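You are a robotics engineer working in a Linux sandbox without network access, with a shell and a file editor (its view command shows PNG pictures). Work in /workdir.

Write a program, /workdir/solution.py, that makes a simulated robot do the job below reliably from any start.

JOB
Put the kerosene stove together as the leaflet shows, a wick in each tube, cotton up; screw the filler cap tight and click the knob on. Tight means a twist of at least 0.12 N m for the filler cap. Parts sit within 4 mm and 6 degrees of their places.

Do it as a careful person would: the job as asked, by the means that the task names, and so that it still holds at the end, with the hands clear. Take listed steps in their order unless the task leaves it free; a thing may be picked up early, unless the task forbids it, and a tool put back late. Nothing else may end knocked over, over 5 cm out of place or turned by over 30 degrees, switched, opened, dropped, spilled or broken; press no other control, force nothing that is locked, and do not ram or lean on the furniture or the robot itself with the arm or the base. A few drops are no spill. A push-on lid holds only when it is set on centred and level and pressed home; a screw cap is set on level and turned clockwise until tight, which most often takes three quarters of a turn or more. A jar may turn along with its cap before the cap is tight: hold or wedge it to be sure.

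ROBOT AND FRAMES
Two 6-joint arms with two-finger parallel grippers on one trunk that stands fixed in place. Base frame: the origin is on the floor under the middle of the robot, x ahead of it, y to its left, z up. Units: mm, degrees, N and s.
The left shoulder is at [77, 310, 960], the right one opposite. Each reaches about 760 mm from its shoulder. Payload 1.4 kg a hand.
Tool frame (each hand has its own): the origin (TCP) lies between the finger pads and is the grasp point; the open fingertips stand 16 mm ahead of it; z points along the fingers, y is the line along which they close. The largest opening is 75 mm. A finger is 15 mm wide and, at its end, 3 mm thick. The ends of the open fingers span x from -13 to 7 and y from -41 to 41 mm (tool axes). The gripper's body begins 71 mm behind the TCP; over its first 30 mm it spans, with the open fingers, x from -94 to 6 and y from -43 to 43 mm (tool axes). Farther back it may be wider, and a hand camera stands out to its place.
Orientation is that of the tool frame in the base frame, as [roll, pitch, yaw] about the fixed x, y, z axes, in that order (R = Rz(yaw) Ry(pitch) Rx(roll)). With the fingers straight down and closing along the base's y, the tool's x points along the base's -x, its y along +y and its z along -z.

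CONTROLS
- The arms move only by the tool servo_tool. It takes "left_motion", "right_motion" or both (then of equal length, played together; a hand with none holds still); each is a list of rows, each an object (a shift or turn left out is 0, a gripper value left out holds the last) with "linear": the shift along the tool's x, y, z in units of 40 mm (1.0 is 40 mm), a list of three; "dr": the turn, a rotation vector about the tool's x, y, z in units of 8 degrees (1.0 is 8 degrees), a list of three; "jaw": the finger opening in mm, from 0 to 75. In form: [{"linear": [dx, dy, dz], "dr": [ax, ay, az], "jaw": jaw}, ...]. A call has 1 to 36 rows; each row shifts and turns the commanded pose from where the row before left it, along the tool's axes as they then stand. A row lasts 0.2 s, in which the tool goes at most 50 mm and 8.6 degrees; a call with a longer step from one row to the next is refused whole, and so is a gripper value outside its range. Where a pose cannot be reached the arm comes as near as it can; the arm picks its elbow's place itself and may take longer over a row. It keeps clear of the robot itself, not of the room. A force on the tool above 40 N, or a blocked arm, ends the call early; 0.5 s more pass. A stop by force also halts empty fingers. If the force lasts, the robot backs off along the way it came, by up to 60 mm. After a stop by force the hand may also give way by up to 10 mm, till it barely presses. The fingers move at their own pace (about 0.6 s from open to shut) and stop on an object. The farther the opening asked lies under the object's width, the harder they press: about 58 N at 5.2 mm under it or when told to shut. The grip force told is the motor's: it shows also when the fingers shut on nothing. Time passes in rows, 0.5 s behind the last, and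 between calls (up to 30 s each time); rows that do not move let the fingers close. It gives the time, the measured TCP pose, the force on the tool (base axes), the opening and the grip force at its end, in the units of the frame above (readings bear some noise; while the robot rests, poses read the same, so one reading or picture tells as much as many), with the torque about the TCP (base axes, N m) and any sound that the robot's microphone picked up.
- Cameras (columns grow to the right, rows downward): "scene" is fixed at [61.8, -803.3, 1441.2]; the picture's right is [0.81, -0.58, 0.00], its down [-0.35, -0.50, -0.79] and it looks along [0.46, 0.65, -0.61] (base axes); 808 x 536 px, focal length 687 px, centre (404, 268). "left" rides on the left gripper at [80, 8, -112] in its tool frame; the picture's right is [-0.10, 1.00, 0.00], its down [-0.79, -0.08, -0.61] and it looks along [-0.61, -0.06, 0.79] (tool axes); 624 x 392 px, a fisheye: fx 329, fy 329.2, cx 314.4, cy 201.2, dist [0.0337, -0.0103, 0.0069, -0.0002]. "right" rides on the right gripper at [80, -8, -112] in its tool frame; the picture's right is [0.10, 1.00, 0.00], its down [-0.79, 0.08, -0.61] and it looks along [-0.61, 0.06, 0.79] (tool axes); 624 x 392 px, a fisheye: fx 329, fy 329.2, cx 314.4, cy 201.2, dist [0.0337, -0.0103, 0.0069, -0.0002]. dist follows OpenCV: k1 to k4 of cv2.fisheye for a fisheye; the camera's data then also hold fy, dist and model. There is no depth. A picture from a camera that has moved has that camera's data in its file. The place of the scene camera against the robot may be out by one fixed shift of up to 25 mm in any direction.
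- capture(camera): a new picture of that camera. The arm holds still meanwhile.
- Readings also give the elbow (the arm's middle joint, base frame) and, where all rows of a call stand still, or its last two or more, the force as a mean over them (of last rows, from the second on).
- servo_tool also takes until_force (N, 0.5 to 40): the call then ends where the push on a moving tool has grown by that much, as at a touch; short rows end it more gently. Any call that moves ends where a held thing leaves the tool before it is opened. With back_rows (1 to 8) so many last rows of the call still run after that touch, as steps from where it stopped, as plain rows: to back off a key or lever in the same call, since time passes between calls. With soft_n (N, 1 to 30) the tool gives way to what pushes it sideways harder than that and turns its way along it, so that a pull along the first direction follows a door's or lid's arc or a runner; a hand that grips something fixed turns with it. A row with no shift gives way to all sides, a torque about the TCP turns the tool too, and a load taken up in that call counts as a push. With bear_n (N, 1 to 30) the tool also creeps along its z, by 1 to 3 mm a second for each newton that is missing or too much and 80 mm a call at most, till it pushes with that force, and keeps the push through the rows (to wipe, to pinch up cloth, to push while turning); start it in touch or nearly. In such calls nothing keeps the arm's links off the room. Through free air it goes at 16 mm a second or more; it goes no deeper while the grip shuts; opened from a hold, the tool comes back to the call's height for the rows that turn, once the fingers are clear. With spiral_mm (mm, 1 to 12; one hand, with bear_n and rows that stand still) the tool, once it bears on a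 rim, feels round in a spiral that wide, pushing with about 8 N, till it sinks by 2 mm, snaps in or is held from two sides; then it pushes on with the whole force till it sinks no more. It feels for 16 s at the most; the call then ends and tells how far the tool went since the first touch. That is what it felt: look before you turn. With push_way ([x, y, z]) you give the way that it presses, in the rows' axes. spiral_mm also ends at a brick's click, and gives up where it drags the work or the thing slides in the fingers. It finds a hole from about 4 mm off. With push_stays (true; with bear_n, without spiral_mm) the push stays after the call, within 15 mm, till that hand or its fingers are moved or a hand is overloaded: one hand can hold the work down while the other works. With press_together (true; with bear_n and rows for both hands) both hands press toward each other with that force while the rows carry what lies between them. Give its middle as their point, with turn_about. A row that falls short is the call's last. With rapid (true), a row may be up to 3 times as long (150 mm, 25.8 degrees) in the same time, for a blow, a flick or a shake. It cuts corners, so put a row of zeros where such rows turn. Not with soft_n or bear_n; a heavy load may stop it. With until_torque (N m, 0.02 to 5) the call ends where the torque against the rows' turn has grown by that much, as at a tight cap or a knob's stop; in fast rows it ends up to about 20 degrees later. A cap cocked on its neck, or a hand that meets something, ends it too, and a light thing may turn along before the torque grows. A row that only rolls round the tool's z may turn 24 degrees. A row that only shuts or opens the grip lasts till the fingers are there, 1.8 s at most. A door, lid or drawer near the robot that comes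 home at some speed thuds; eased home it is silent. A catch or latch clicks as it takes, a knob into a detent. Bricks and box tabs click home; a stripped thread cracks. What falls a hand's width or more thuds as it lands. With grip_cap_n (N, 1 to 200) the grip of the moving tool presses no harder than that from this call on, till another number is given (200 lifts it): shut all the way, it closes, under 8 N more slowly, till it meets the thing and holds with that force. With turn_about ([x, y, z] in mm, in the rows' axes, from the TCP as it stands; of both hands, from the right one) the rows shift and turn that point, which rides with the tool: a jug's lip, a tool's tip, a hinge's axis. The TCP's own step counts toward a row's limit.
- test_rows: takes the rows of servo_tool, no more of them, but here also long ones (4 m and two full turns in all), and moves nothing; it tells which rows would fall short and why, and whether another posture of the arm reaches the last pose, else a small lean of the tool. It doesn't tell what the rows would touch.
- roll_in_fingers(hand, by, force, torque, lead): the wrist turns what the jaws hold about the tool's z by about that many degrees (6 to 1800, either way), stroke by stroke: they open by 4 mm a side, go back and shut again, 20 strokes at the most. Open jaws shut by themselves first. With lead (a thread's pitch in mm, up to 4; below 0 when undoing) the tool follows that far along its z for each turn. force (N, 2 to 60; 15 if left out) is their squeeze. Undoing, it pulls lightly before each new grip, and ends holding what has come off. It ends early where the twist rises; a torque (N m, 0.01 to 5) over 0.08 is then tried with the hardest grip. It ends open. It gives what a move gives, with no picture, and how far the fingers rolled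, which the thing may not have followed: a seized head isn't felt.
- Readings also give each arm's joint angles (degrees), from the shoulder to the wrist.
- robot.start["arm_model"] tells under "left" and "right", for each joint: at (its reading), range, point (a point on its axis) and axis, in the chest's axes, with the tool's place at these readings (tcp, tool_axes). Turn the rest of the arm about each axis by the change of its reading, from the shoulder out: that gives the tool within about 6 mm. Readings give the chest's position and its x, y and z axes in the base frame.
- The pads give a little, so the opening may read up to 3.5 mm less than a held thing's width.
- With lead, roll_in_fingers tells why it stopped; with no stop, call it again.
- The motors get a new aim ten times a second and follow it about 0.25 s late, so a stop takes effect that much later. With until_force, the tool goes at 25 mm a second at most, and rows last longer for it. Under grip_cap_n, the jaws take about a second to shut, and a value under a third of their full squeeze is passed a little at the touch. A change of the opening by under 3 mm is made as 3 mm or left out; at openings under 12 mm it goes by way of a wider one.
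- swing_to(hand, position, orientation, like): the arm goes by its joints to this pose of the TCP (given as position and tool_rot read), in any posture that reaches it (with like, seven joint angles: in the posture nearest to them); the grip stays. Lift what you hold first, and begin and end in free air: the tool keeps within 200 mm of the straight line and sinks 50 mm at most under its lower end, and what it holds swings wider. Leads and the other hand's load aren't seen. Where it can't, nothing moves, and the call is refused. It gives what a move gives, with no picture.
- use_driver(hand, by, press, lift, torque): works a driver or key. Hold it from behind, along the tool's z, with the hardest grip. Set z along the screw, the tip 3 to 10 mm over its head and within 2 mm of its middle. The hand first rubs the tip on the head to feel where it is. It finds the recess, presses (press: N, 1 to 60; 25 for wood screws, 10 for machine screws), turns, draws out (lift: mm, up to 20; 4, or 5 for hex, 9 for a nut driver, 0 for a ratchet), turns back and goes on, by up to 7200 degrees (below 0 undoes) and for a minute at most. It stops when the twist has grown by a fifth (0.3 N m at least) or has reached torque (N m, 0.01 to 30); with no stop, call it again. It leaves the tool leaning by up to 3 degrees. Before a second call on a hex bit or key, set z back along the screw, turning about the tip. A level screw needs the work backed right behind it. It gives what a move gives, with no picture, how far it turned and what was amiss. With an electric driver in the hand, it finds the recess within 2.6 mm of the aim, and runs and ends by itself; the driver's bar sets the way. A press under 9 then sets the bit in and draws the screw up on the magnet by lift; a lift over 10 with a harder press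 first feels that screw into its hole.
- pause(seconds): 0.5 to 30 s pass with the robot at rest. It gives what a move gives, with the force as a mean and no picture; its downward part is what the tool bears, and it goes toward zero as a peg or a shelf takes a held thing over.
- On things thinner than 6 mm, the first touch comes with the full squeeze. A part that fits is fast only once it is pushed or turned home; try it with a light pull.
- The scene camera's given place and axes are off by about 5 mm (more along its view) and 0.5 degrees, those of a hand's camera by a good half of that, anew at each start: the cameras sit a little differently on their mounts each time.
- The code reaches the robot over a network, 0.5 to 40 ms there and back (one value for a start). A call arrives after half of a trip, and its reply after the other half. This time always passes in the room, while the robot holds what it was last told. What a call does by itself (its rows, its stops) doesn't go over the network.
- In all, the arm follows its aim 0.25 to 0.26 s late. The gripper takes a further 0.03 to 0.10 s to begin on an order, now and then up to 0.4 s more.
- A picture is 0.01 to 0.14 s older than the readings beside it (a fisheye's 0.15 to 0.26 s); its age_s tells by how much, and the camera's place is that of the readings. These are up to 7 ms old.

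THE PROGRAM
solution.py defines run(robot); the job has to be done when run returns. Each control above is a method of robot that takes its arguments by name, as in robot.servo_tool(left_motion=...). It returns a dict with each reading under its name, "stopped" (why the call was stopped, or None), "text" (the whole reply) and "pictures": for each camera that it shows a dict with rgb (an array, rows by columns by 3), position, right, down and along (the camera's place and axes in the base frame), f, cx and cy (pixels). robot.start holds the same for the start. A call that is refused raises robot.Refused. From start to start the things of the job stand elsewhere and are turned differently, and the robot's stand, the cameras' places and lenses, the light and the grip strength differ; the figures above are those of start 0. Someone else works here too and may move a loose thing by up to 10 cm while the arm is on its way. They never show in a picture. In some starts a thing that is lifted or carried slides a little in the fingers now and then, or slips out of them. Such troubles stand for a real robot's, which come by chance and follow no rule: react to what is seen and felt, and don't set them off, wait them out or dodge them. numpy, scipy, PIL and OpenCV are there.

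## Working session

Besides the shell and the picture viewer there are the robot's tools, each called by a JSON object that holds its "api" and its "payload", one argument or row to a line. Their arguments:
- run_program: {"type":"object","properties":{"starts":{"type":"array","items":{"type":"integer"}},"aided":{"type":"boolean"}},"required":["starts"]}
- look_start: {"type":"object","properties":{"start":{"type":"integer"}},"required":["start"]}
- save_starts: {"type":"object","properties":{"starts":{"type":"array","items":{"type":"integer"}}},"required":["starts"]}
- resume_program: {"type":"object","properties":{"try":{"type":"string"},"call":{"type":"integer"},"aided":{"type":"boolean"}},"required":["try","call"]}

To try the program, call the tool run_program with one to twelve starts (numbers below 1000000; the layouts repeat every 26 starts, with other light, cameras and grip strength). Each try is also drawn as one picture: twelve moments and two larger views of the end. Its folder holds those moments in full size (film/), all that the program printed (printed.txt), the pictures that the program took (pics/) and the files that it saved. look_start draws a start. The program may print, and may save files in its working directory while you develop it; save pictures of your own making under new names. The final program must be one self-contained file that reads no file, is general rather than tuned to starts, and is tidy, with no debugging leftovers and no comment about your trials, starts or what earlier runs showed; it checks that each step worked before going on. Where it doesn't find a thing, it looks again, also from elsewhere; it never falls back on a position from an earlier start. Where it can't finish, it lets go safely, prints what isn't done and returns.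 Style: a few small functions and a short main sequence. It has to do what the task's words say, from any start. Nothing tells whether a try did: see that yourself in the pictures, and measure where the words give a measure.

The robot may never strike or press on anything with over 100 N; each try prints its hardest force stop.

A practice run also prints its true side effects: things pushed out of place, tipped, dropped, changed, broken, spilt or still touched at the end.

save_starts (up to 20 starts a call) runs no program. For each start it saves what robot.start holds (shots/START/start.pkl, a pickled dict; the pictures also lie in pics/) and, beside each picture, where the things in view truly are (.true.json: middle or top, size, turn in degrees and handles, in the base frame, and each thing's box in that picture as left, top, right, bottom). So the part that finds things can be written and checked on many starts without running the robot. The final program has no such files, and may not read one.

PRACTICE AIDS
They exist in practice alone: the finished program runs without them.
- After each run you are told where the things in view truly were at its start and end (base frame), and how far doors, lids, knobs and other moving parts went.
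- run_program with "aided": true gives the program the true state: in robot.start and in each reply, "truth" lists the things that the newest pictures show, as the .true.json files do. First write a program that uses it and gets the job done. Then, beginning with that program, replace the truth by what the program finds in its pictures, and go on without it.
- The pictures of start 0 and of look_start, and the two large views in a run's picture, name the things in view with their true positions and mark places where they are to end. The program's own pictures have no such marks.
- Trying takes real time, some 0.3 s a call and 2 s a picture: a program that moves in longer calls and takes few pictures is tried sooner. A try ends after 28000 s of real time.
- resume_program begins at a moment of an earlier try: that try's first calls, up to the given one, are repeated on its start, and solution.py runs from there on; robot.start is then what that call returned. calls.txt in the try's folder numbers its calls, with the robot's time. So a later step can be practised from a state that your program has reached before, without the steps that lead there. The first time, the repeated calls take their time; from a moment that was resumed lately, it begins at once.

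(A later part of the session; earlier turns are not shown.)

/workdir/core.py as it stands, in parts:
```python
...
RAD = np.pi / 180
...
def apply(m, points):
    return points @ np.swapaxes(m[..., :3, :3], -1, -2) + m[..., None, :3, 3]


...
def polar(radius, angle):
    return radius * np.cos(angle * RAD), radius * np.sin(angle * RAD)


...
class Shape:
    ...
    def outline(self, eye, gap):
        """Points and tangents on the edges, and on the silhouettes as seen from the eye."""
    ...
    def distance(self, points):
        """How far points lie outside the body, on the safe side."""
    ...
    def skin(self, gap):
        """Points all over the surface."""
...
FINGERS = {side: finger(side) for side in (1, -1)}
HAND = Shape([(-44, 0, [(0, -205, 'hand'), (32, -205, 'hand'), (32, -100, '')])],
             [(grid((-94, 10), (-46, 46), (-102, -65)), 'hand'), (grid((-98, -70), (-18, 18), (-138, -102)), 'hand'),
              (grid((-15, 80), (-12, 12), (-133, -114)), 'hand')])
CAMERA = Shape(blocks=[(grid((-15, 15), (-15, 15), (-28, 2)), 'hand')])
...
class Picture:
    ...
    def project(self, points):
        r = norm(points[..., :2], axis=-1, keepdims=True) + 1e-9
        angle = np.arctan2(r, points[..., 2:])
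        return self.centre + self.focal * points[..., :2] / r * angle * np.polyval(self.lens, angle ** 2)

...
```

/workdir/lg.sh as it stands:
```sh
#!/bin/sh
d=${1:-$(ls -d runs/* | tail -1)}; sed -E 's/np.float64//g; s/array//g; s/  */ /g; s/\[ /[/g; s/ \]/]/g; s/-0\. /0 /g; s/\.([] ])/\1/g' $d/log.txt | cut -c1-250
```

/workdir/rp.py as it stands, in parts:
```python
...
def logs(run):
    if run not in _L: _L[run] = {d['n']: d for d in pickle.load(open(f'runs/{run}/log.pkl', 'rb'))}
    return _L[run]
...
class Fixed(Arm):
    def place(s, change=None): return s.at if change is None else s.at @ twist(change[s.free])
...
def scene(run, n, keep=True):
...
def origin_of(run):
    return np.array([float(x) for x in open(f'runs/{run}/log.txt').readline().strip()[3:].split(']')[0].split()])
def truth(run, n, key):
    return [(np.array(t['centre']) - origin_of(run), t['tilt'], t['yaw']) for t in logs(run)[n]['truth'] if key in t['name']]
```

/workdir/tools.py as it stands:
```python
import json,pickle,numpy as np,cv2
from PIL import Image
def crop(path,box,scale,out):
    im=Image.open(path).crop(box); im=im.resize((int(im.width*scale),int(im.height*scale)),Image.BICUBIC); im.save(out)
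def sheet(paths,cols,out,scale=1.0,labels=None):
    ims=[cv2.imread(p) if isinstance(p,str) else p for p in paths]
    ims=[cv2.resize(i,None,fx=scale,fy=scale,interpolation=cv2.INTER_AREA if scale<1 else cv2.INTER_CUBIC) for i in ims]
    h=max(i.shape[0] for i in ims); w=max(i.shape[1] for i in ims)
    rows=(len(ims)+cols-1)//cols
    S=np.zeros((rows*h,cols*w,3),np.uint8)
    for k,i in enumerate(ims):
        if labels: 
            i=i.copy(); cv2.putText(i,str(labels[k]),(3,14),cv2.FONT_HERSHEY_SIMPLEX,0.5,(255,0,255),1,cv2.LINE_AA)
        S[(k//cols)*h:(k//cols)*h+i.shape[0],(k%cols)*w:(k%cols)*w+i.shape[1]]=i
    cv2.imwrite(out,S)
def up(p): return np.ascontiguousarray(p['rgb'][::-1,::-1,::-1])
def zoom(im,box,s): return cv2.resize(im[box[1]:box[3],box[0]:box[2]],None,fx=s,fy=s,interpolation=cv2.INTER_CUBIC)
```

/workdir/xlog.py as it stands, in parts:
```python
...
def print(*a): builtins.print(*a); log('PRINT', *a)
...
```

```bash
cd /workdir && cat t44.py pv.py rp.py; cat dev.py | head -40
```

```text
from rp import *
def crop(run,n,key,s=5,r=45):
    im=cv2.imread(f'runs/{run}/o{n:03d}.jpg'); pic,w,P=scene(run,n); p=P[key]
    uv=pic.project(apply(inv(pic.camera.place()),p.middle()[None]))[0]; H,W=im.shape[:2]; x,y=int(W-2*uv[0]),int(H-2*uv[1])
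    im=cv2.copyMakeBorder(im,200,200,200,200,0); a=im[y+200-2*r-30:y+200+2*r+30,x+200-2*r:x+200+2*r]
    return cv2.resize(a,None,fx=1.7,fy=1.7,interpolation=cv2.INTER_CUBIC)
run=sys.argv[1]; key=sys.argv[2]; ims=[crop(run,int(n),key) for n in sys.argv[3:]]
while len(ims)%4: ims.append(0*ims[0])
cv2.imwrite('v/a.png',np.vstack([np.hstack(ims[k:k+4]) for k in range(0,len(ims),4)]))
"""pv.py run n1 n2 ...: sheet of raw hand pictures (upright)"""
import sys, glob, cv2
from tools import sheet
fs = sorted(glob.glob(f'runs/{sys.argv[1]}/pics/*_*t.png'), key=lambda f: int(f.split('/')[-1].split('_')[0]))
sheet([cv2.imread(fs[int(n) + 1])[::-1, ::-1].copy() for n in sys.argv[2:]], 3 if len(sys.argv) > 6 else 2, 'v/a.png', .8, labels=sys.argv[2:])
"""offline replay of logged pictures: scene(run, n) -> picture, world, parts"""
from core import *
import pickle, glob, json, sys, time
from tools import sheet
exec(open('dev.py').read())
np.set_printoptions(precision=2, suppress=True, linewidth=170)
class R_: start = pickle.load(open('shots/0/start.pkl', 'rb'))
_L = {}
def files(run): return sorted(glob.glob(f'runs/{run}/pics/*_*t.png'), key=lambda f: int(f.split('/')[-1].split('_')[0]))
def logs(run):
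    if run not in _L: _L[run] = {d['n']: d for d in pickle.load(open(f'runs/{run}/log.pkl', 'rb'))}
    return _L[run]
def raw(run, n):
    f = files(run)[n + 1]; d = json.load(open(f[:-3] + 'json')); d['rgb'] = np.ascontiguousarray(cv2.imread(f)[..., ::-1]); return d, f.split('_')[-1][:-4]
class Fixed(Arm):
    def place(s, change=None): return s.at if change is None else s.at @ twist(change[s.free])
    def gain(s):
        rows = np.zeros((6, len(s.world.state))); rows[:, s.free] = adjoint(s.at); return rows
def scene(run, n, keep=True):
    d = dict(logs(run)[n]); d['rgb'] = raw(run, n)[0]['rgb']
    w = World(); w.stand.put(frame((-450, 0, -752))); a = Fixed(R_, w, d['h']); a.at = d['tool']; a.free = w.reserve((.4, .4, .4, .1, .1, .1)); w.arms = [a]
    a.camera.put(inv(d['tool']) @ d['cam'], 0, a); [l.put(None) for l in a.limbs]; w.stand.pose = None
    a.width = d['jaw']; a.fingers[0].pose, a.fingers[1].pose = frame(np.outer((.5, -.5), a.width * Y))
    w.stove.put(d['things']['stove']); c, k, ws, *rest = stove_parts(w); P = {p.name.split()[0] if p not in ws else p.name: p for p in (c, k, *ws, *rest)}
    for p in P.values():
        if p.name in d['things'] and keep: p.put(d['things'][p.name])
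    return Picture(d, a.camera), w, P
def origin_of(run):
    return np.array([float(x) for x in open(f'runs/{run}/log.txt').readline().strip()[3:].split(']')[0].split()])
def truth(run, n, key):
    return [(np.array(t['centre']) - origin_of(run), t['tilt'], t['yaw']) for t in logs(run)[n]['truth'] if key in t['name']]
def overlay(c, s=2, box=None, more=()):
    im = cv2.resize(np.uint8(255*(c.picture.rgb[..., ::-1]/255.)**.8), None, fx=s, fy=s, interpolation=cv2.INTER_CUBIC)
    for k in (c, *more):
        g = getattr(k, 'found', np.ones(len(k.pixels)))
        for uv, f, cl in zip(k.pixels, g, k.clear):
            cv2.circle(im, tuple(np.int32(((uv+.5)*s-.5)*16)), 13, ((255, 0, 0) if f > .5 else (0, 0, 255)) if cl else (0, 200, 0), -1, cv2.LINE_AA, 4)
    im = im[::-1, ::-1]
    if box: im = im[box[1]*s:box[3]*s, box[0]*s:box[2]*s]
    return np.ascontiguousarray(im)
def sd(world, thing): return np.sqrt(np.maximum(np.diag(world.cov)[thing.slot], 0))
```

```bash
cd /workdir && export OMP_NUM_THREADS=1 && python3 t44.py 039_start246 filler 34 35 36 37 38 39 62 63 && cp v/a.png v/b.png && python3 t44.py 039_start246 'wick 2' 131 133 134 141 142 151 152 163
```

```text
(no output)
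```

View /workdir/v/b.png

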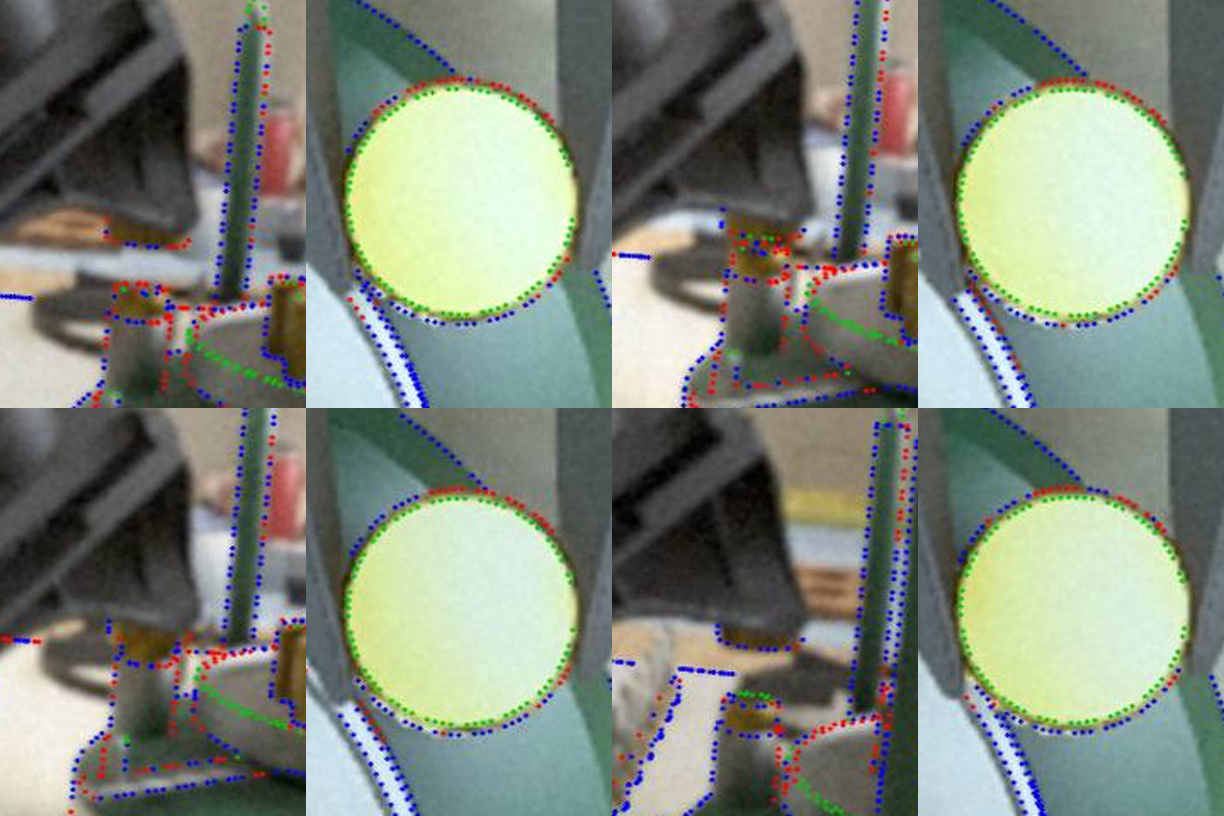

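View /workdir/v/a.png

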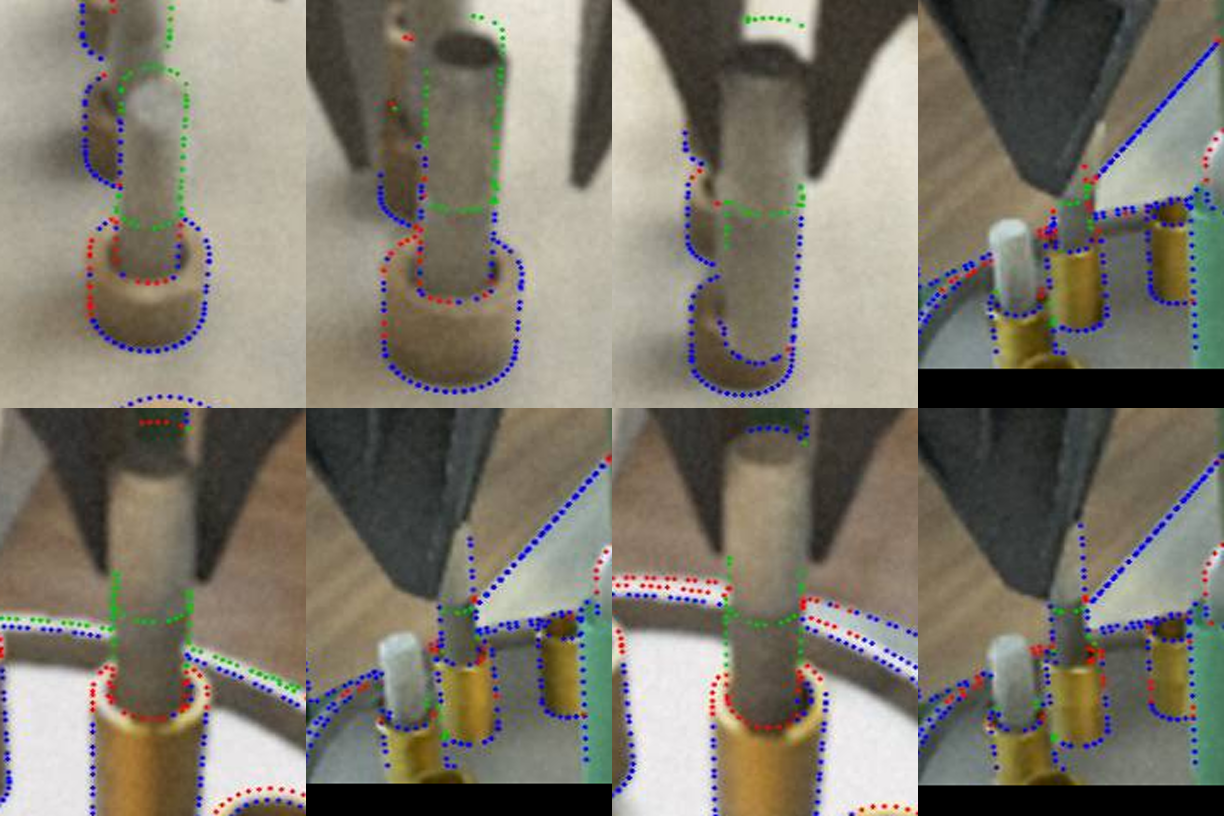

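```bash
cd /workdir && export OMP_NUM_THREADS=1 && cat > t60.py <<'E'
from rp import *
def gaps(run,n,others):
    pic,w,P=scene(run,n); a=w.arms[0]; T=a.at
    print('p',n,'tool',T[:3,3],'yaw %.0f lean %.0f'%(np.arctan2(-T[0,1],T[1,1])/RAD,np.arctan2(-T[2,0],-T[2,2])/RAD),'jaw',a.width)
    sets={'hand':HAND.skin(3),'cam':apply(a.camera.pose,CAMERA.skin(3))}
    for s in (1,-1): sets[f'f{s}']=FINGERS[s].skin(2)+s*a.width/2*Y
    for name,pts in sets.items():
        for k in others:
            th=w.stove if k=='stove' else P[k]
            d=th.shape.distance(apply(inv(th.place())@T,pts)); i=d.argmin()
            print('  ',name,k,'%.1f'%d[i],pts[i],apply(T,pts[i][None])[0])
if __name__=='__main__':
    for n in (97,98): gaps('039_start246',n,['outer'])
    for n in (142,152,164): gaps('039_start246',n,['stove'])
E
python3 t60.py; python3 pv.py 039_start246 151 163 97 98
```

```text
p 97 tool [-195.43 -120.6    37.19] yaw -68 lean 11 jaw 36.3
   hand outer 19.8 [-77.66 -46.   -65.  ] [-213.4  -197.43  115.58]
   cam outer 160.9 [  68.24   -8.83 -112.66] [-237.03  -42.52  135.18]
   f1 outer 29.5 [-82.5   21.95 -61.08] [-148.49 -176.61  112.54]
   f-1 outer 9.6 [-70.83 -41.85 -53.43] [-211.32 -191.65  102.93]
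p 98 tool [-195.84 -125.33   32.38] yaw -67 lean 12 jaw 36.5
   hand outer 16.6 [-74.69 -46.   -65.  ] [-214.66 -197.34  112.26]
   cam outer 157.4 [  68.22   -8.84 -112.67] [-237.66  -44.72  128.19]
   f1 outer 25.9 [-82.5   22.05 -61.08] [-148.6  -179.04  109.24]
   f-1 outer 5.8 [-70.83 -41.95 -53.43] [-211.56 -194.62  100.08]
p 142 tool [ 35.3  -16.91 138.93] yaw 12 lean 26 jaw 9.0
   hand stove 26.1 [-73.   5. -66.] [ 71.09  -5.1  229.98]
   cam stove 25.6 [  67.12  -22.15 -114.28] [-67.74 -61.1  212.98]
   f1 stove 13.2 [-67.5    8.3  -51.24] [ 71.78  -1.48 214.31]
   f-1 stove 17.7 [-67.5   -8.3  -51.24] [ 75.11 -17.75 214.2 ]
p 152 tool [ 41.22 -14.97 142.41] yaw 12 lean 18 jaw 9.0
   hand stove 18.2 [-61.   5. -66.] [ 76.95  -2.71 224.11]
   cam stove 21.5 [  84.81  -23.79 -100.53] [-62.99 -62.22 211.5 ]
   f1 stove 0.1 [-62.93   8.12 -47.43] [ 83.69   2.04 207.08]
   f-1 stove 7.7 [-62.93  -8.12 -47.43] [ 87.11 -13.83 206.98]
p 164 tool [ 40.3  -15.01 143.2 ] yaw 12 lean 18 jaw 9.0
   hand stove 19.6 [-61.   5. -66.] [ 75.77  -3.46 225.12]
   cam stove 22.8 [  82.49  -23.56 -102.36] [-63.09 -61.12 214.06]
   f1 stove 1.1 [-61.55   7.99 -45.99] [ 81.82   1.04 206.33]
   f-1 stove 8.9 [-62.93  -8.12 -47.43] [ 85.91 -14.59 207.97]
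```

View /workdir/v/a.png

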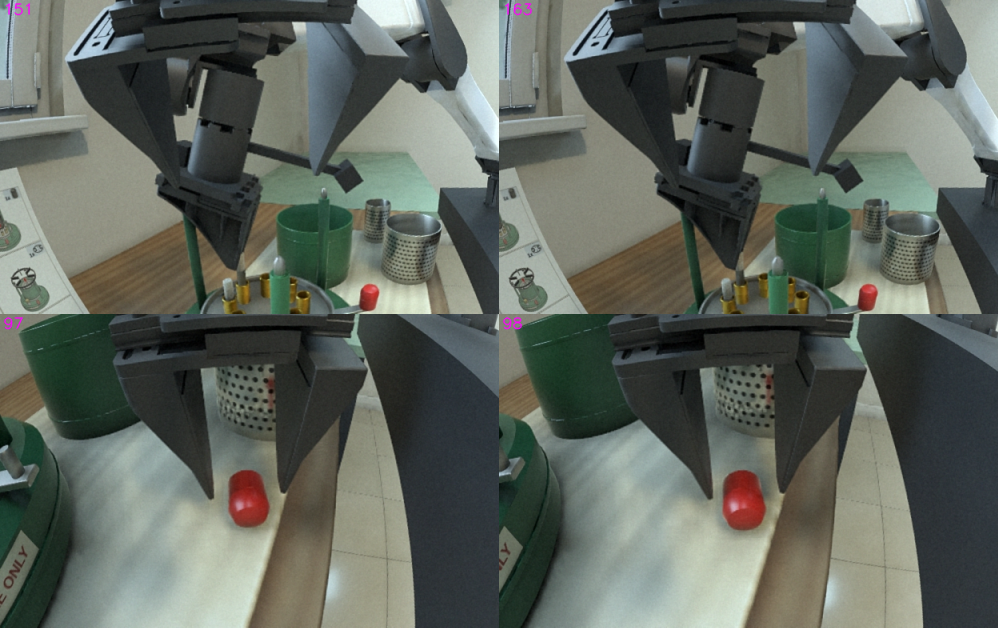

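```bash
cd /workdir && export OMP_NUM_THREADS=1 && sed -n '325,348p' runs/039_start246/calls.txt | cut -c1-260; python3 - <<'E'
from rp import *
for n in (96,97,98,99):
    d=logs('039_start246')[n]; print(n,d['tool'][:3,3],d['jaw'],[ (np.array(t['centre'])-origin_of('039_start246'),t['tilt'],t.get('size')) for t in d['truth'] if 'outer' in t['name']], d['position'])
import cv2
ims=[cv2.imread(f'runs/039_start246/o{n:03d}.jpg') for n in (97,98)]
cv2.imwrite('v/a.png',np.vstack(ims))
E
```

```text
325 957.7 s servo_tool
326 957.8 s capture
327 959.9 s servo_tool
328 963.0 s servo_tool
329 966.2 s servo_tool
330 969.3 s servo_tool
331 972.5 s servo_tool
332 972.5 s capture
333 974.4 s servo_tool
334 977.5 s servo_tool
335 980.7 s servo_tool
336 983.8 s servo_tool
337 987.0 s servo_tool
338 987.0 s capture
339 989.0 s servo_tool
340 992.1 s servo_tool
341 995.3 s servo_tool
342 998.4 s servo_tool
343 1001.6 s servo_tool
344 1003.5 s servo_tool
345 1005.3 s servo_tool
346 1005.3 s capture
347 1007.9 s servo_tool
348 1007.9 s capture
96 [-202.67 -119.29   59.86] 36.5 [(array([-185., -243.,   48.]), 0, [105.0, 105.0, 96.0])] [195.  -16.5 906.8]
97 [-195.43 -120.6    37.19] 36.3 [(array([-184., -246.,   48.]), 0, [105.0, 105.0, 96.0])] [201.6 -17.8 882.9]
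98 [-195.84 -125.33   32.38] 36.5 [(array([-182., -253.,   48.]), 0, [105.0, 105.0, 96.0])] [200.2 -20.7 875. ]
99 [-203.95 -115.7    60.39] 19.7 [(array([-179., -253.,   48.]), 0, [105.0, 105.0, 96.0])] [196.1 -13.4 908.2]
```

View /workdir/v/a.png

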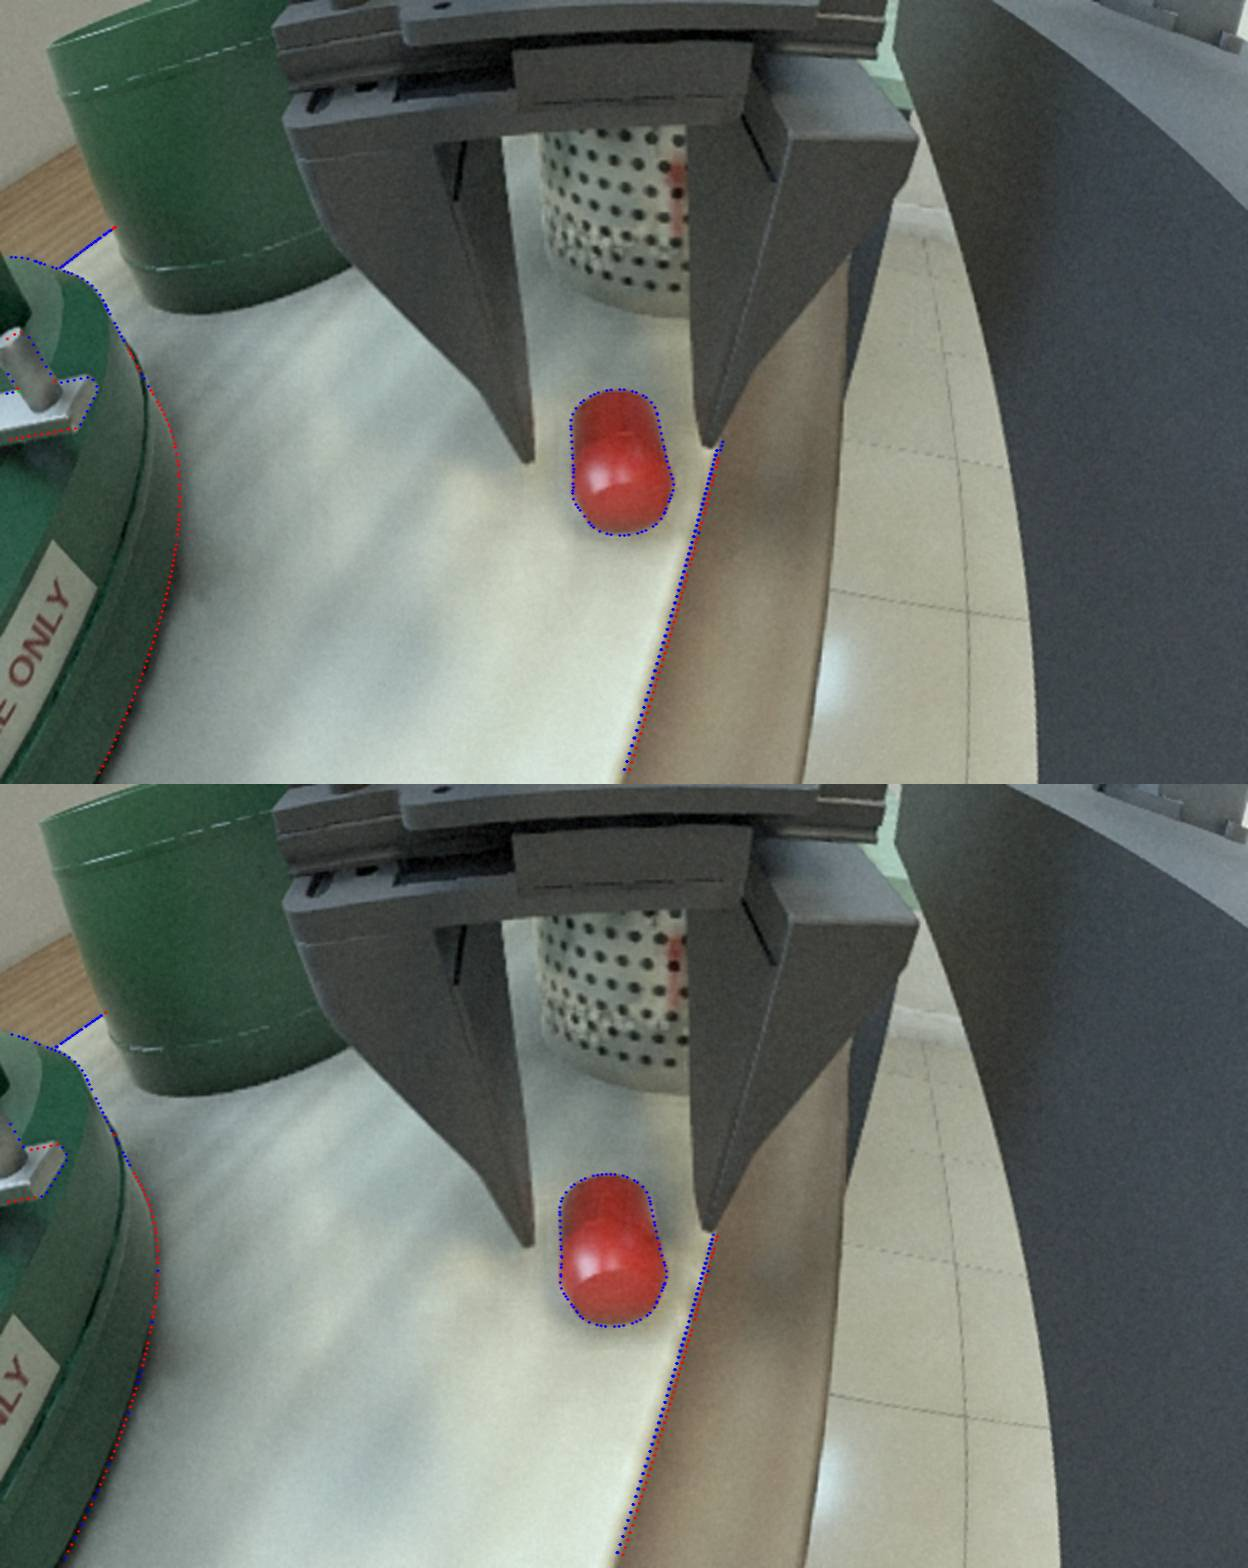

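```bash
cd /workdir && export OMP_NUM_THREADS=1 && python3 - <<'E'
from rp import *
run='039_start246'
for n in (97,98):
    d=logs(run)[n]; c=truth(run,n,'outer')[0][0]+(.8,-2,0)
    rim=np.c_[(*polar(52.3,np.arange(30,200,8)),np.full(22,48))]+c
    q=apply(inv(d['tool']),rim); print(n); print(q[abs(q[:,1])<65].round(0).tolist())
# side views of the worker's hand from the onlooker
import cv2
L=logs(run)
def draw(n_obs,n_work):
    pic,w,P=scene(run,n_obs); T=L[n_work]['tool']; jaw=L[n_work]['jaw']
    s=4; im=cv2.resize(np.uint8(255*(pic.rgb[...,::-1]/255.)**.6),None,fx=s,fy=s,interpolation=cv2.INTER_CUBIC)
    allp=[]
    for sh,off in ((FINGERS[1],jaw/2*Y),(FINGERS[-1],-jaw/2*Y),(HAND,0*Y)):
        pts=sh.outline(1e4*Y,2)[0]+off; uv=pic.project(apply(inv(pic.camera.place())@T,pts)); allp.append(uv)
        for p in uv: cv2.circle(im,tuple(np.int32(((p+.5)*s-.5)*16)),12,(0,0,255) if sh is not HAND else (0,255,0),-1,cv2.LINE_AA,4)
    c=np.concatenate(allp[:2]).mean(0)*s; im=cv2.copyMakeBorder(im,400,400,400,400,0); x,y=np.int32(c)+400
    return im[y-300:y+300,x-300:x+300][::-1,::-1]
ims=[draw(151,152),draw(36,37),draw(111,112),draw(125,126)]
cv2.imwrite('v/a.png',np.vstack([np.hstack(ims[:2]),np.hstack(ims[2:])]))
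E
```

```text
97
[[-124.0, 15.0, -36.0], [-117.0, 13.0, -38.0], [-111.0, 11.0, -39.0], [-104.0, 7.0, -40.0], [-99.0, 3.0, -41.0], [-93.0, -2.0, -42.0], [-89.0, -8.0, -43.0], [-85.0, -14.0, -44.0], [-83.0, -21.0, -44.0], [-81.0, -28.0, -45.0], [-80.0, -35.0, -45.0], [-80.0, -42.0, -45.0], [-81.0, -50.0, -44.0], [-83.0, -57.0, -44.0], [-87.0, -63.0, -43.0]]
98
[[-129.0, 15.0, -37.0], [-122.0, 13.0, -39.0], [-116.0, 11.0, -40.0], [-109.0, 8.0, -42.0], [-104.0, 3.0, -43.0], [-98.0, -2.0, -44.0], [-94.0, -7.0, -45.0], [-90.0, -14.0, -45.0], [-87.0, -20.0, -46.0], [-86.0, -27.0, -46.0], [-85.0, -35.0, -46.0], [-85.0, -42.0, -46.0], [-86.0, -49.0, -46.0], [-88.0, -56.0, -45.0], [-91.0, -63.0, -45.0]]
```

View /workdir/v/a.png

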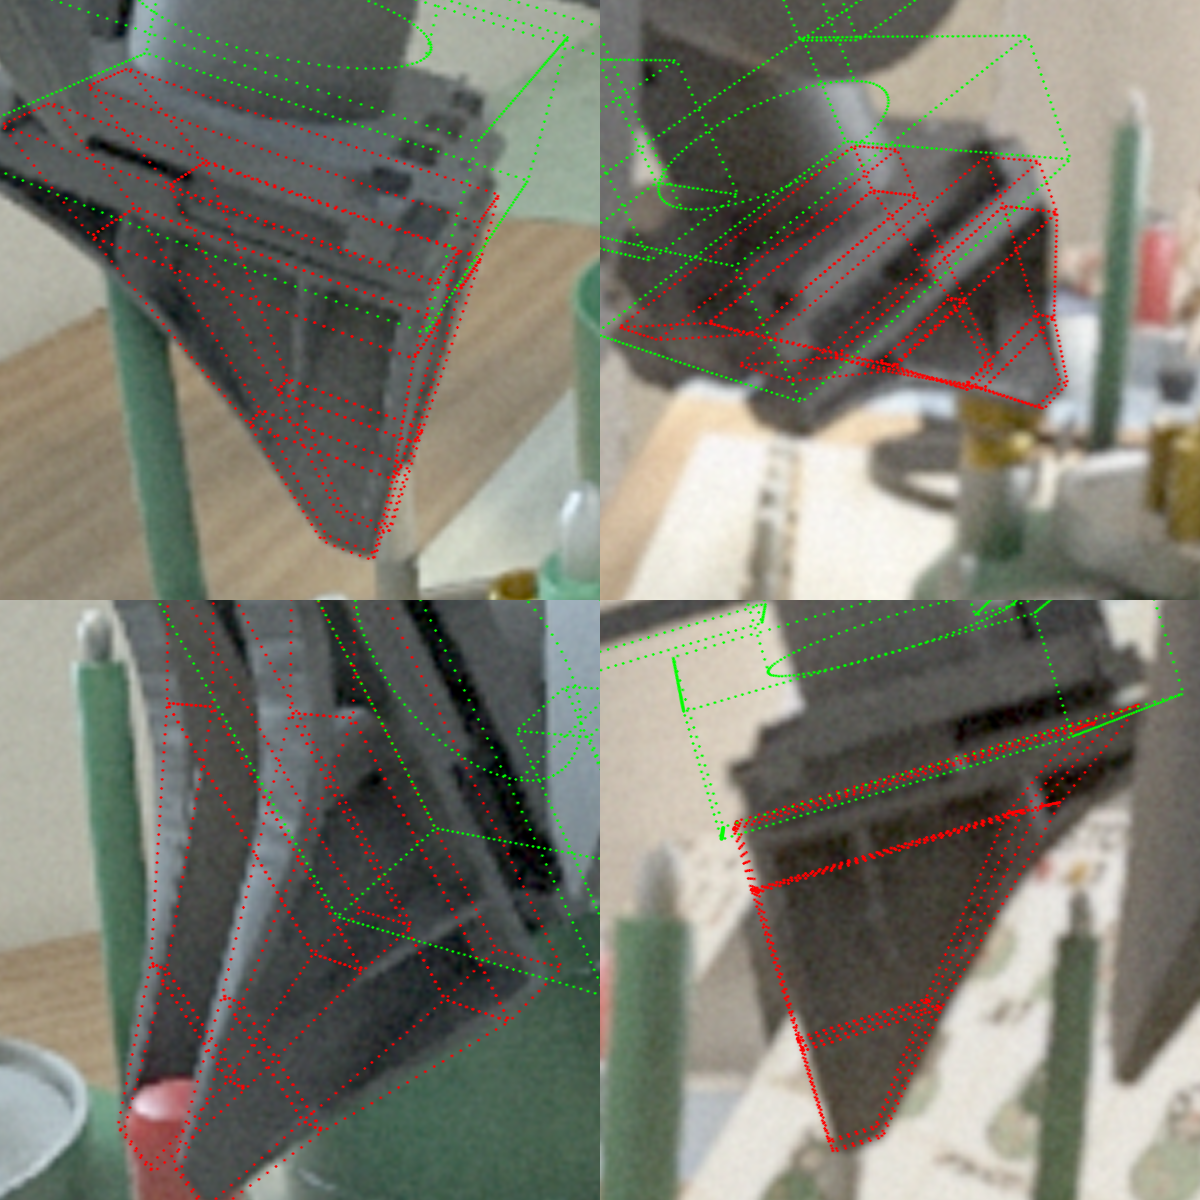

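```bash
cd /workdir && ./lg.sh runs/039_start243 | grep -n -B8 -A22 'PRINT' | cut -c1-200 | head -110; ./lg.sh runs/039_start230 | grep -n -B8 -A8 'PRINT' | cut -c1-250; grep -h 'NOTE' runs/03[2-9]_*/log.txt | grep -v 'heard: snap' | sed -E 's/ +NOTE call [0-9]+//' | cut -c1-220 | sort | uniq -c | sort -rn | head -30
```

```text
244- p180 c537 lr wick 8 0.53 0.74 0.53* 0.74* 0.55 0.74 d [-0.1 0 -0.2 0 -0.1 -0] at [-36.4 -16.2 134.9] true[1.1 -0.7 -0.9] t0/0
245- p182 c540 lr wick 8 0.35 0.62 0.35* 0.62* 0.35 0.64 d [0 0 0 0 0 0] at [-37 -15.7 110.8] true[0.5 0 -0.8] t0/0
246-< insert 75.9s eyes 2 (yaw -10 lean 30) at [-0.4 0.3 9.4 0.1 -0.4 -9.9] sag [-0.6 3 1.8 0.3 -0.2 -0.1]
247-> seated c543 wick 8
248- p184 c545 lr wick 8 0.51 0.61 0.51* 0.62* 0.52 0.61 d [-0.1 0 0.2 -0.1 -0.1 -0] at [-36.7 -15.9 101.6] true[0.1 0.2 -0.6] t0/0
249-< seated 5.4s True [-0.1 0 0.2 -0.1 -0.1 -0]
250-> plan c546 inner sleeve
251-< plan 165.3s none
252:PRINT no grip for the inner sleeve; trying again
253-> retreat c546
254-> survey c551
255- p185 identify inner sleeve 0.95 [22.3 -487.9 17.7] true[-0.3 1.9 0.3] t90/90
256- p186 identify inner sleeve 0.86 [22 -487.7 17.8] true[0 1.7 0.2] t90/90
257-< survey 15.5s inner+
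258-> plan c555 inner sleeve
259-< plan 161.9s none
260:PRINT no grip for the inner sleeve; trying again
261-> retreat c555
262-> survey c560
263- p187 identify inner sleeve 0.87 [20.9 -487.1 17.7] true[1.1 1.1 0.3] t90/90
264- p188 identify inner sleeve 0.89 [22.5 -488.4 17.8] true[-0.5 2.4 0.2] t90/90
265-< survey 14.3s inner+
266-> plan c564 inner sleeve
267-< plan 49.2s right pick(yaw -86 lean 20) place(yaw 121 lean 20) pad [-2.8 0 75] w 58.0+16 final False [-128.9 -117.3 29.7]
268-> pick c564 inner sleeve right
269- p189 c566 right stove 0.00 0.00 0.00 [0 0 0 0 0 0] [0.4 -0.8 0 0 0 0.1]
270- p189 c566 r inner sleeve 0.21 0.35* 0.30 d [0 0 0 0 0 -0] at [22.5 -488.4 17.8] true[-0.5 2.4 0.2] t90/90
271- p190 c572 right stove 0.00 0.00 0.00 [0 0 0 0 0 -0] [0.4 -0.8 0 0 0 0.1]
272- p190 c572 r inner sleeve 0.04 0.22* 0.13 d [0 0 0 0 0 -0] at [22.5 -488.4 17.8] true[11.5 4.4 -0.8] t90/90
273- p191 c578 right stove 0.00 0.00 0.00 [0 0 0 0 0 -0] [0.4 -0.8 0 0 0 0.1]
274- p191 c578 r inner sleeve 0.04 0.19* 0.18 d [0 0 0 0 0 -0] at [22.5 -488.4 17.8] true[7.5 4.4 -0.8] t90/90
275:PRINT the inner sleeve is not where it was; trying again
276-> retreat c580
277-> survey c585
278- p192 identify inner sleeve 0.87 [28.7 -484.9 17.8] true[1.3 0.9 -0.8] t90/90
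279- p193 identify inner sleeve 0.85 [29.3 -484.9 17.8] true[0.7 0.9 -0.8] t90/90
280-< survey 21.4s inner+
281-> plan c589 inner sleeve
282-< plan 107.2s right pick(yaw -95 lean 25) place(yaw 105 lean 25) pad [-2.7 0 48.7] w 58.0+16 final False [-72.8 125.4 29.7]
283-> pick c589 inner sleeve right
284- p194 c591 r inner sleeve 0.34 0.34* 0.20 d [0 0 0 0 0 0] at [29.3 -484.9 17.8] true[0.7 0.9 -0.8] t90/90
285- p195 c594 r inner sleeve 0.34 0.33* 0.33 d [0 0 0 0 0 0] at [29.3 -484.9 17.8] true[0.7 0.9 -0.8] t90/90
286- p196 c599 r inner sleeve 0.24 0.33* 0.33 d [0 0 0 0 0 0] at [29.3 -484.9 17.8] true[0.7 0.9 -0.8] t90/90
287- p197 c602 r inner sleeve 0.37 0.36* 0.36 d [1.4 -0.4 0.1 -0.7 -2.2 0] at [31.2 -486.3 59.3] true[-2.2 2.3 -2.3] t90/88
288-< pick 64.1s width 58.2 force 56.2
289-> set_down c602 inner sleeve right
290- p198 c606 r inner sleeve 0.43 0.43 0.56* d [-3.1 0.7 -2.1 0.8 1.9 0] at [-85.2 169.7 71.7] true[-0.8 -0.7 -0.7] t91/91
291- p199 c611 r inner sleeve 0.48 0.48* 0.45 d [0 0 -0.1 0 0 -0] at [-83.7 168.4 49.4] true[-0.3 -0.4 -0.4] t90/90
292-> plan c615 inner sleeve
293-< plan 30.0s left pick(yaw -75 lean 55) place(yaw 70 lean -35) pad [1.7 0 70.5] w 58.0+16 final False [-100.1 184.4 0]
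294-> pick c615 inner sleeve left
295- p200 c619 l inner sleeve 0.20 0.46 0.42* d [1.8 9.1 5.6 -0.6 0 -0] at [-76.3 175.7 31.5] true[1.3 -5.7 -1.5] t90/90
296- p201 c622 l inner sleeve 0.56 0.56* 0.56 d [-0.6 0.9 -2.9 0.2 0 0] at [-74.8 173.4 30.9] true[-0.2 -3.4 -0.9] t90/90
297- p202 c625 l inner sleeve 0.59 0.59* 0.48 d [-0.2 0 -0.8 -0.1 0 -0] at [-74.5 172.7 30.7] true[-0.5 -2.7 -0.7] t90/90
52- [0.06] [0.0] [0.07] p35 c97 r filler cap 0.76 0.76* d [0.1 0 -0.8 0 0.1 0] at [-89.1 27.5 97.7] true[0.5 0.1 -0.7] t0/1
53- [0.03] [0.05] [0.06] p36 c105 r filler cap 0.76 0.76* d [-0.2 0 -0.7 0 0.2 0] at [-89 27.2 97] true[0.5 0.3 -1] t0/1
54- [0.01] [0.03] [0.03] p37 c113 r filler cap 0.79 0.80* d [0.1 0 -0.7 -0.1 0.1 0] at [-88.9 27.2 96.3] true[0.5 0.2 -0.3] t0/1
55- [0.03] [0.08] [0.05] p38 c122 r filler cap 0.78 0.78* d [-0.2 0 -0.4 0 0.1 0] at [-88.8 27.1 95.9] true[0.6 0.4 -0.9] t0/1
56- [0.04] [0.04] [0.04] p39 c130 r filler cap 0.83 0.83* d [0.2 0 -0.7 0 -0.1 -0] at [-88.7 27.2 95.2] true[0.5 0.2 -1.2] t0/1
57- [0.02] [0.07] [0.05] p40 c140 r filler cap 0.76 0.76* d [-0.1 0.1 -0.6 0 0 -0] at [-88.6 27 94.6] true[0.6 0.3 -0.6] t0/1
58- [0.06] [0.03] [0.22] p41 c147 r filler cap 0.83 0.83* d [0 0 -0.6 0 0 0] at [-88.5 27 93.9] true[0.5 0.3 -0.9] t0/1
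59- [0.09] [0.12] [0.1] [0.17] [0.13] [0.24] [0.2] [0.53] NOTE call 158 None ["right hand out of reach, approached as far as the arm can: row 1 (row 1: the arm can't take that pose from this posture; short by 0.0 mm and 3.0 degrees)"]
60:PRINT the right arm was stopped: out of reach; trying again
61-> retreat c158
62-> tighten c163 filler cap
63- p42 c165 right stove 0.65 0.66 0.66 [1.7 -0.7 -1 0.1 0 0.2] [-0.9 -2.7 0 0 0 -0.3]
64- p42 c165 r filler cap 0.72 0.72* 0.75 d [0.1 -0.2 0.2 0.1 0 0] at [-90 26.6 94.1] true[-0.7 0.2 -1.1] t0/1
65- p43 c170 r filler cap 0.69 0.69* 0.69 d [0.1 0 -0.1 0.1 -0.1 -0] at [-90.1 26.6 94] true[-0.7 0.1 -1] t0/1
66- p44 c172 r filler cap 0.72 0.72* 0.73 d [0.1 0.1 0 0.1 -0.3 -0] at [-90.1 26.6 94] true[-0.7 0 -1] t0/0
67- [0.17] p45 c181 r filler cap 0.62 0.62* d [0.3 0.1 -0.4 -0.1 -0.2 -0] at [-89.8 27.3 93.6] true[-0.6 -0.2 -0.6] t0/1
68- [0.31] [0.36] p46 c188 r filler cap 0.74 0.74* d [0 0 0.2 0.1 -0.3 -0] at [-90.1 27.2 93.8] true[-0.6 -0.2 -0.8] t0/1
      2  None ['heard: thud']
      1  stopped in row 7 (left hand): the held thing left the tool; the commanded pose is now the measured one ['stopped in row 7 (left hand): the held thing left the tool; the commanded pose is now the measured one'] [-3.2, 13
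      1  stopped in row 5 (right hand): the held thing left the tool; the commanded pose is now the measured one ['stopped in row 5 (right hand): the held thing left the tool; the commanded pose is now the measured one'] [-35.5,
      1  stopped in row 5 (right hand): the held thing left the tool; the commanded pose is now the measured one ['stopped in row 5 (right hand): the held thing left the tool; the commanded pose is now the measured one'] [-35.3,
      1  stopped in row 5 (left hand): the held thing left the tool; the commanded pose is now the measured one ['stopped in row 5 (left hand): the held thing left the tool; the commanded pose is now the measured one'] [9.0, 10.
      1  stopped in row 5 (left hand): the held thing left the tool; the commanded pose is now the measured one ['stopped in row 5 (left hand): the held thing left the tool; the commanded pose is now the measured one'] [-8.3, 13
      1  stopped in row 5 (left hand): the held thing left the tool; the commanded pose is now the measured one ['stopped in row 5 (left hand): the held thing left the tool; the commanded pose is now the measured one'] [-6.7, 18
      1  stopped in row 36 (right hand): the held thing left the tool; the commanded pose is now the measured one ['stopped in row 36 (right hand): the held thing left the tool; the commanded pose is now the measured one'] [-35.
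      1  [0.15] [0.17] [0.41] None ["right hand out of reach, approached as far as the arm can: row 1 (row 1: the arm can't take that pose from this posture; short by 0.0 mm and 3.0 degrees)"]
      1  [0.09] [0.12] [0.1] [0.17] [0.13] [0.24] [0.2] [0.53] None ["right hand out of reach, approached as far as the arm can: row 1 (row 1: the arm can't take that pose from this posture; short by 0.0 mm and 3.0 degrees)"]
      1  None ['right hand out of reach, approached as far as the arm can: row 1 (row 1: the arm would meet the other arm; short by 5.0 mm and 1.0 degrees)']
      1  None ['left hand out of reach, approached as far as the arm can: row 1 (row 1: joint 6 at its end (1 is at the shoulder); short by 8.0 mm and 1.0 degrees)']
      1  None ['left hand out of reach, approached as far as the arm can: row 1 (row 1: joint 4 at its end (1 is at the shoulder); short by 14.0 mm and 0.0 degrees)']
      1  None ["right hand out of reach, approached as far as the arm can: row 1 (row 1: the arm can't take that pose from this posture; short by 0.0 mm and 4.0 degrees)"]
      1  None ["left hand out of reach, approached as far as the arm can: row 1 (row 1: the arm can't take that pose from this posture; short by 0.0 mm and 5.0 degrees)"]
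      1  None ["left hand out of reach, approached as far as the arm can: row 1 (row 1: the arm can't take that pose from this posture; short by 0.0 mm and 3.0 degrees)"]
```

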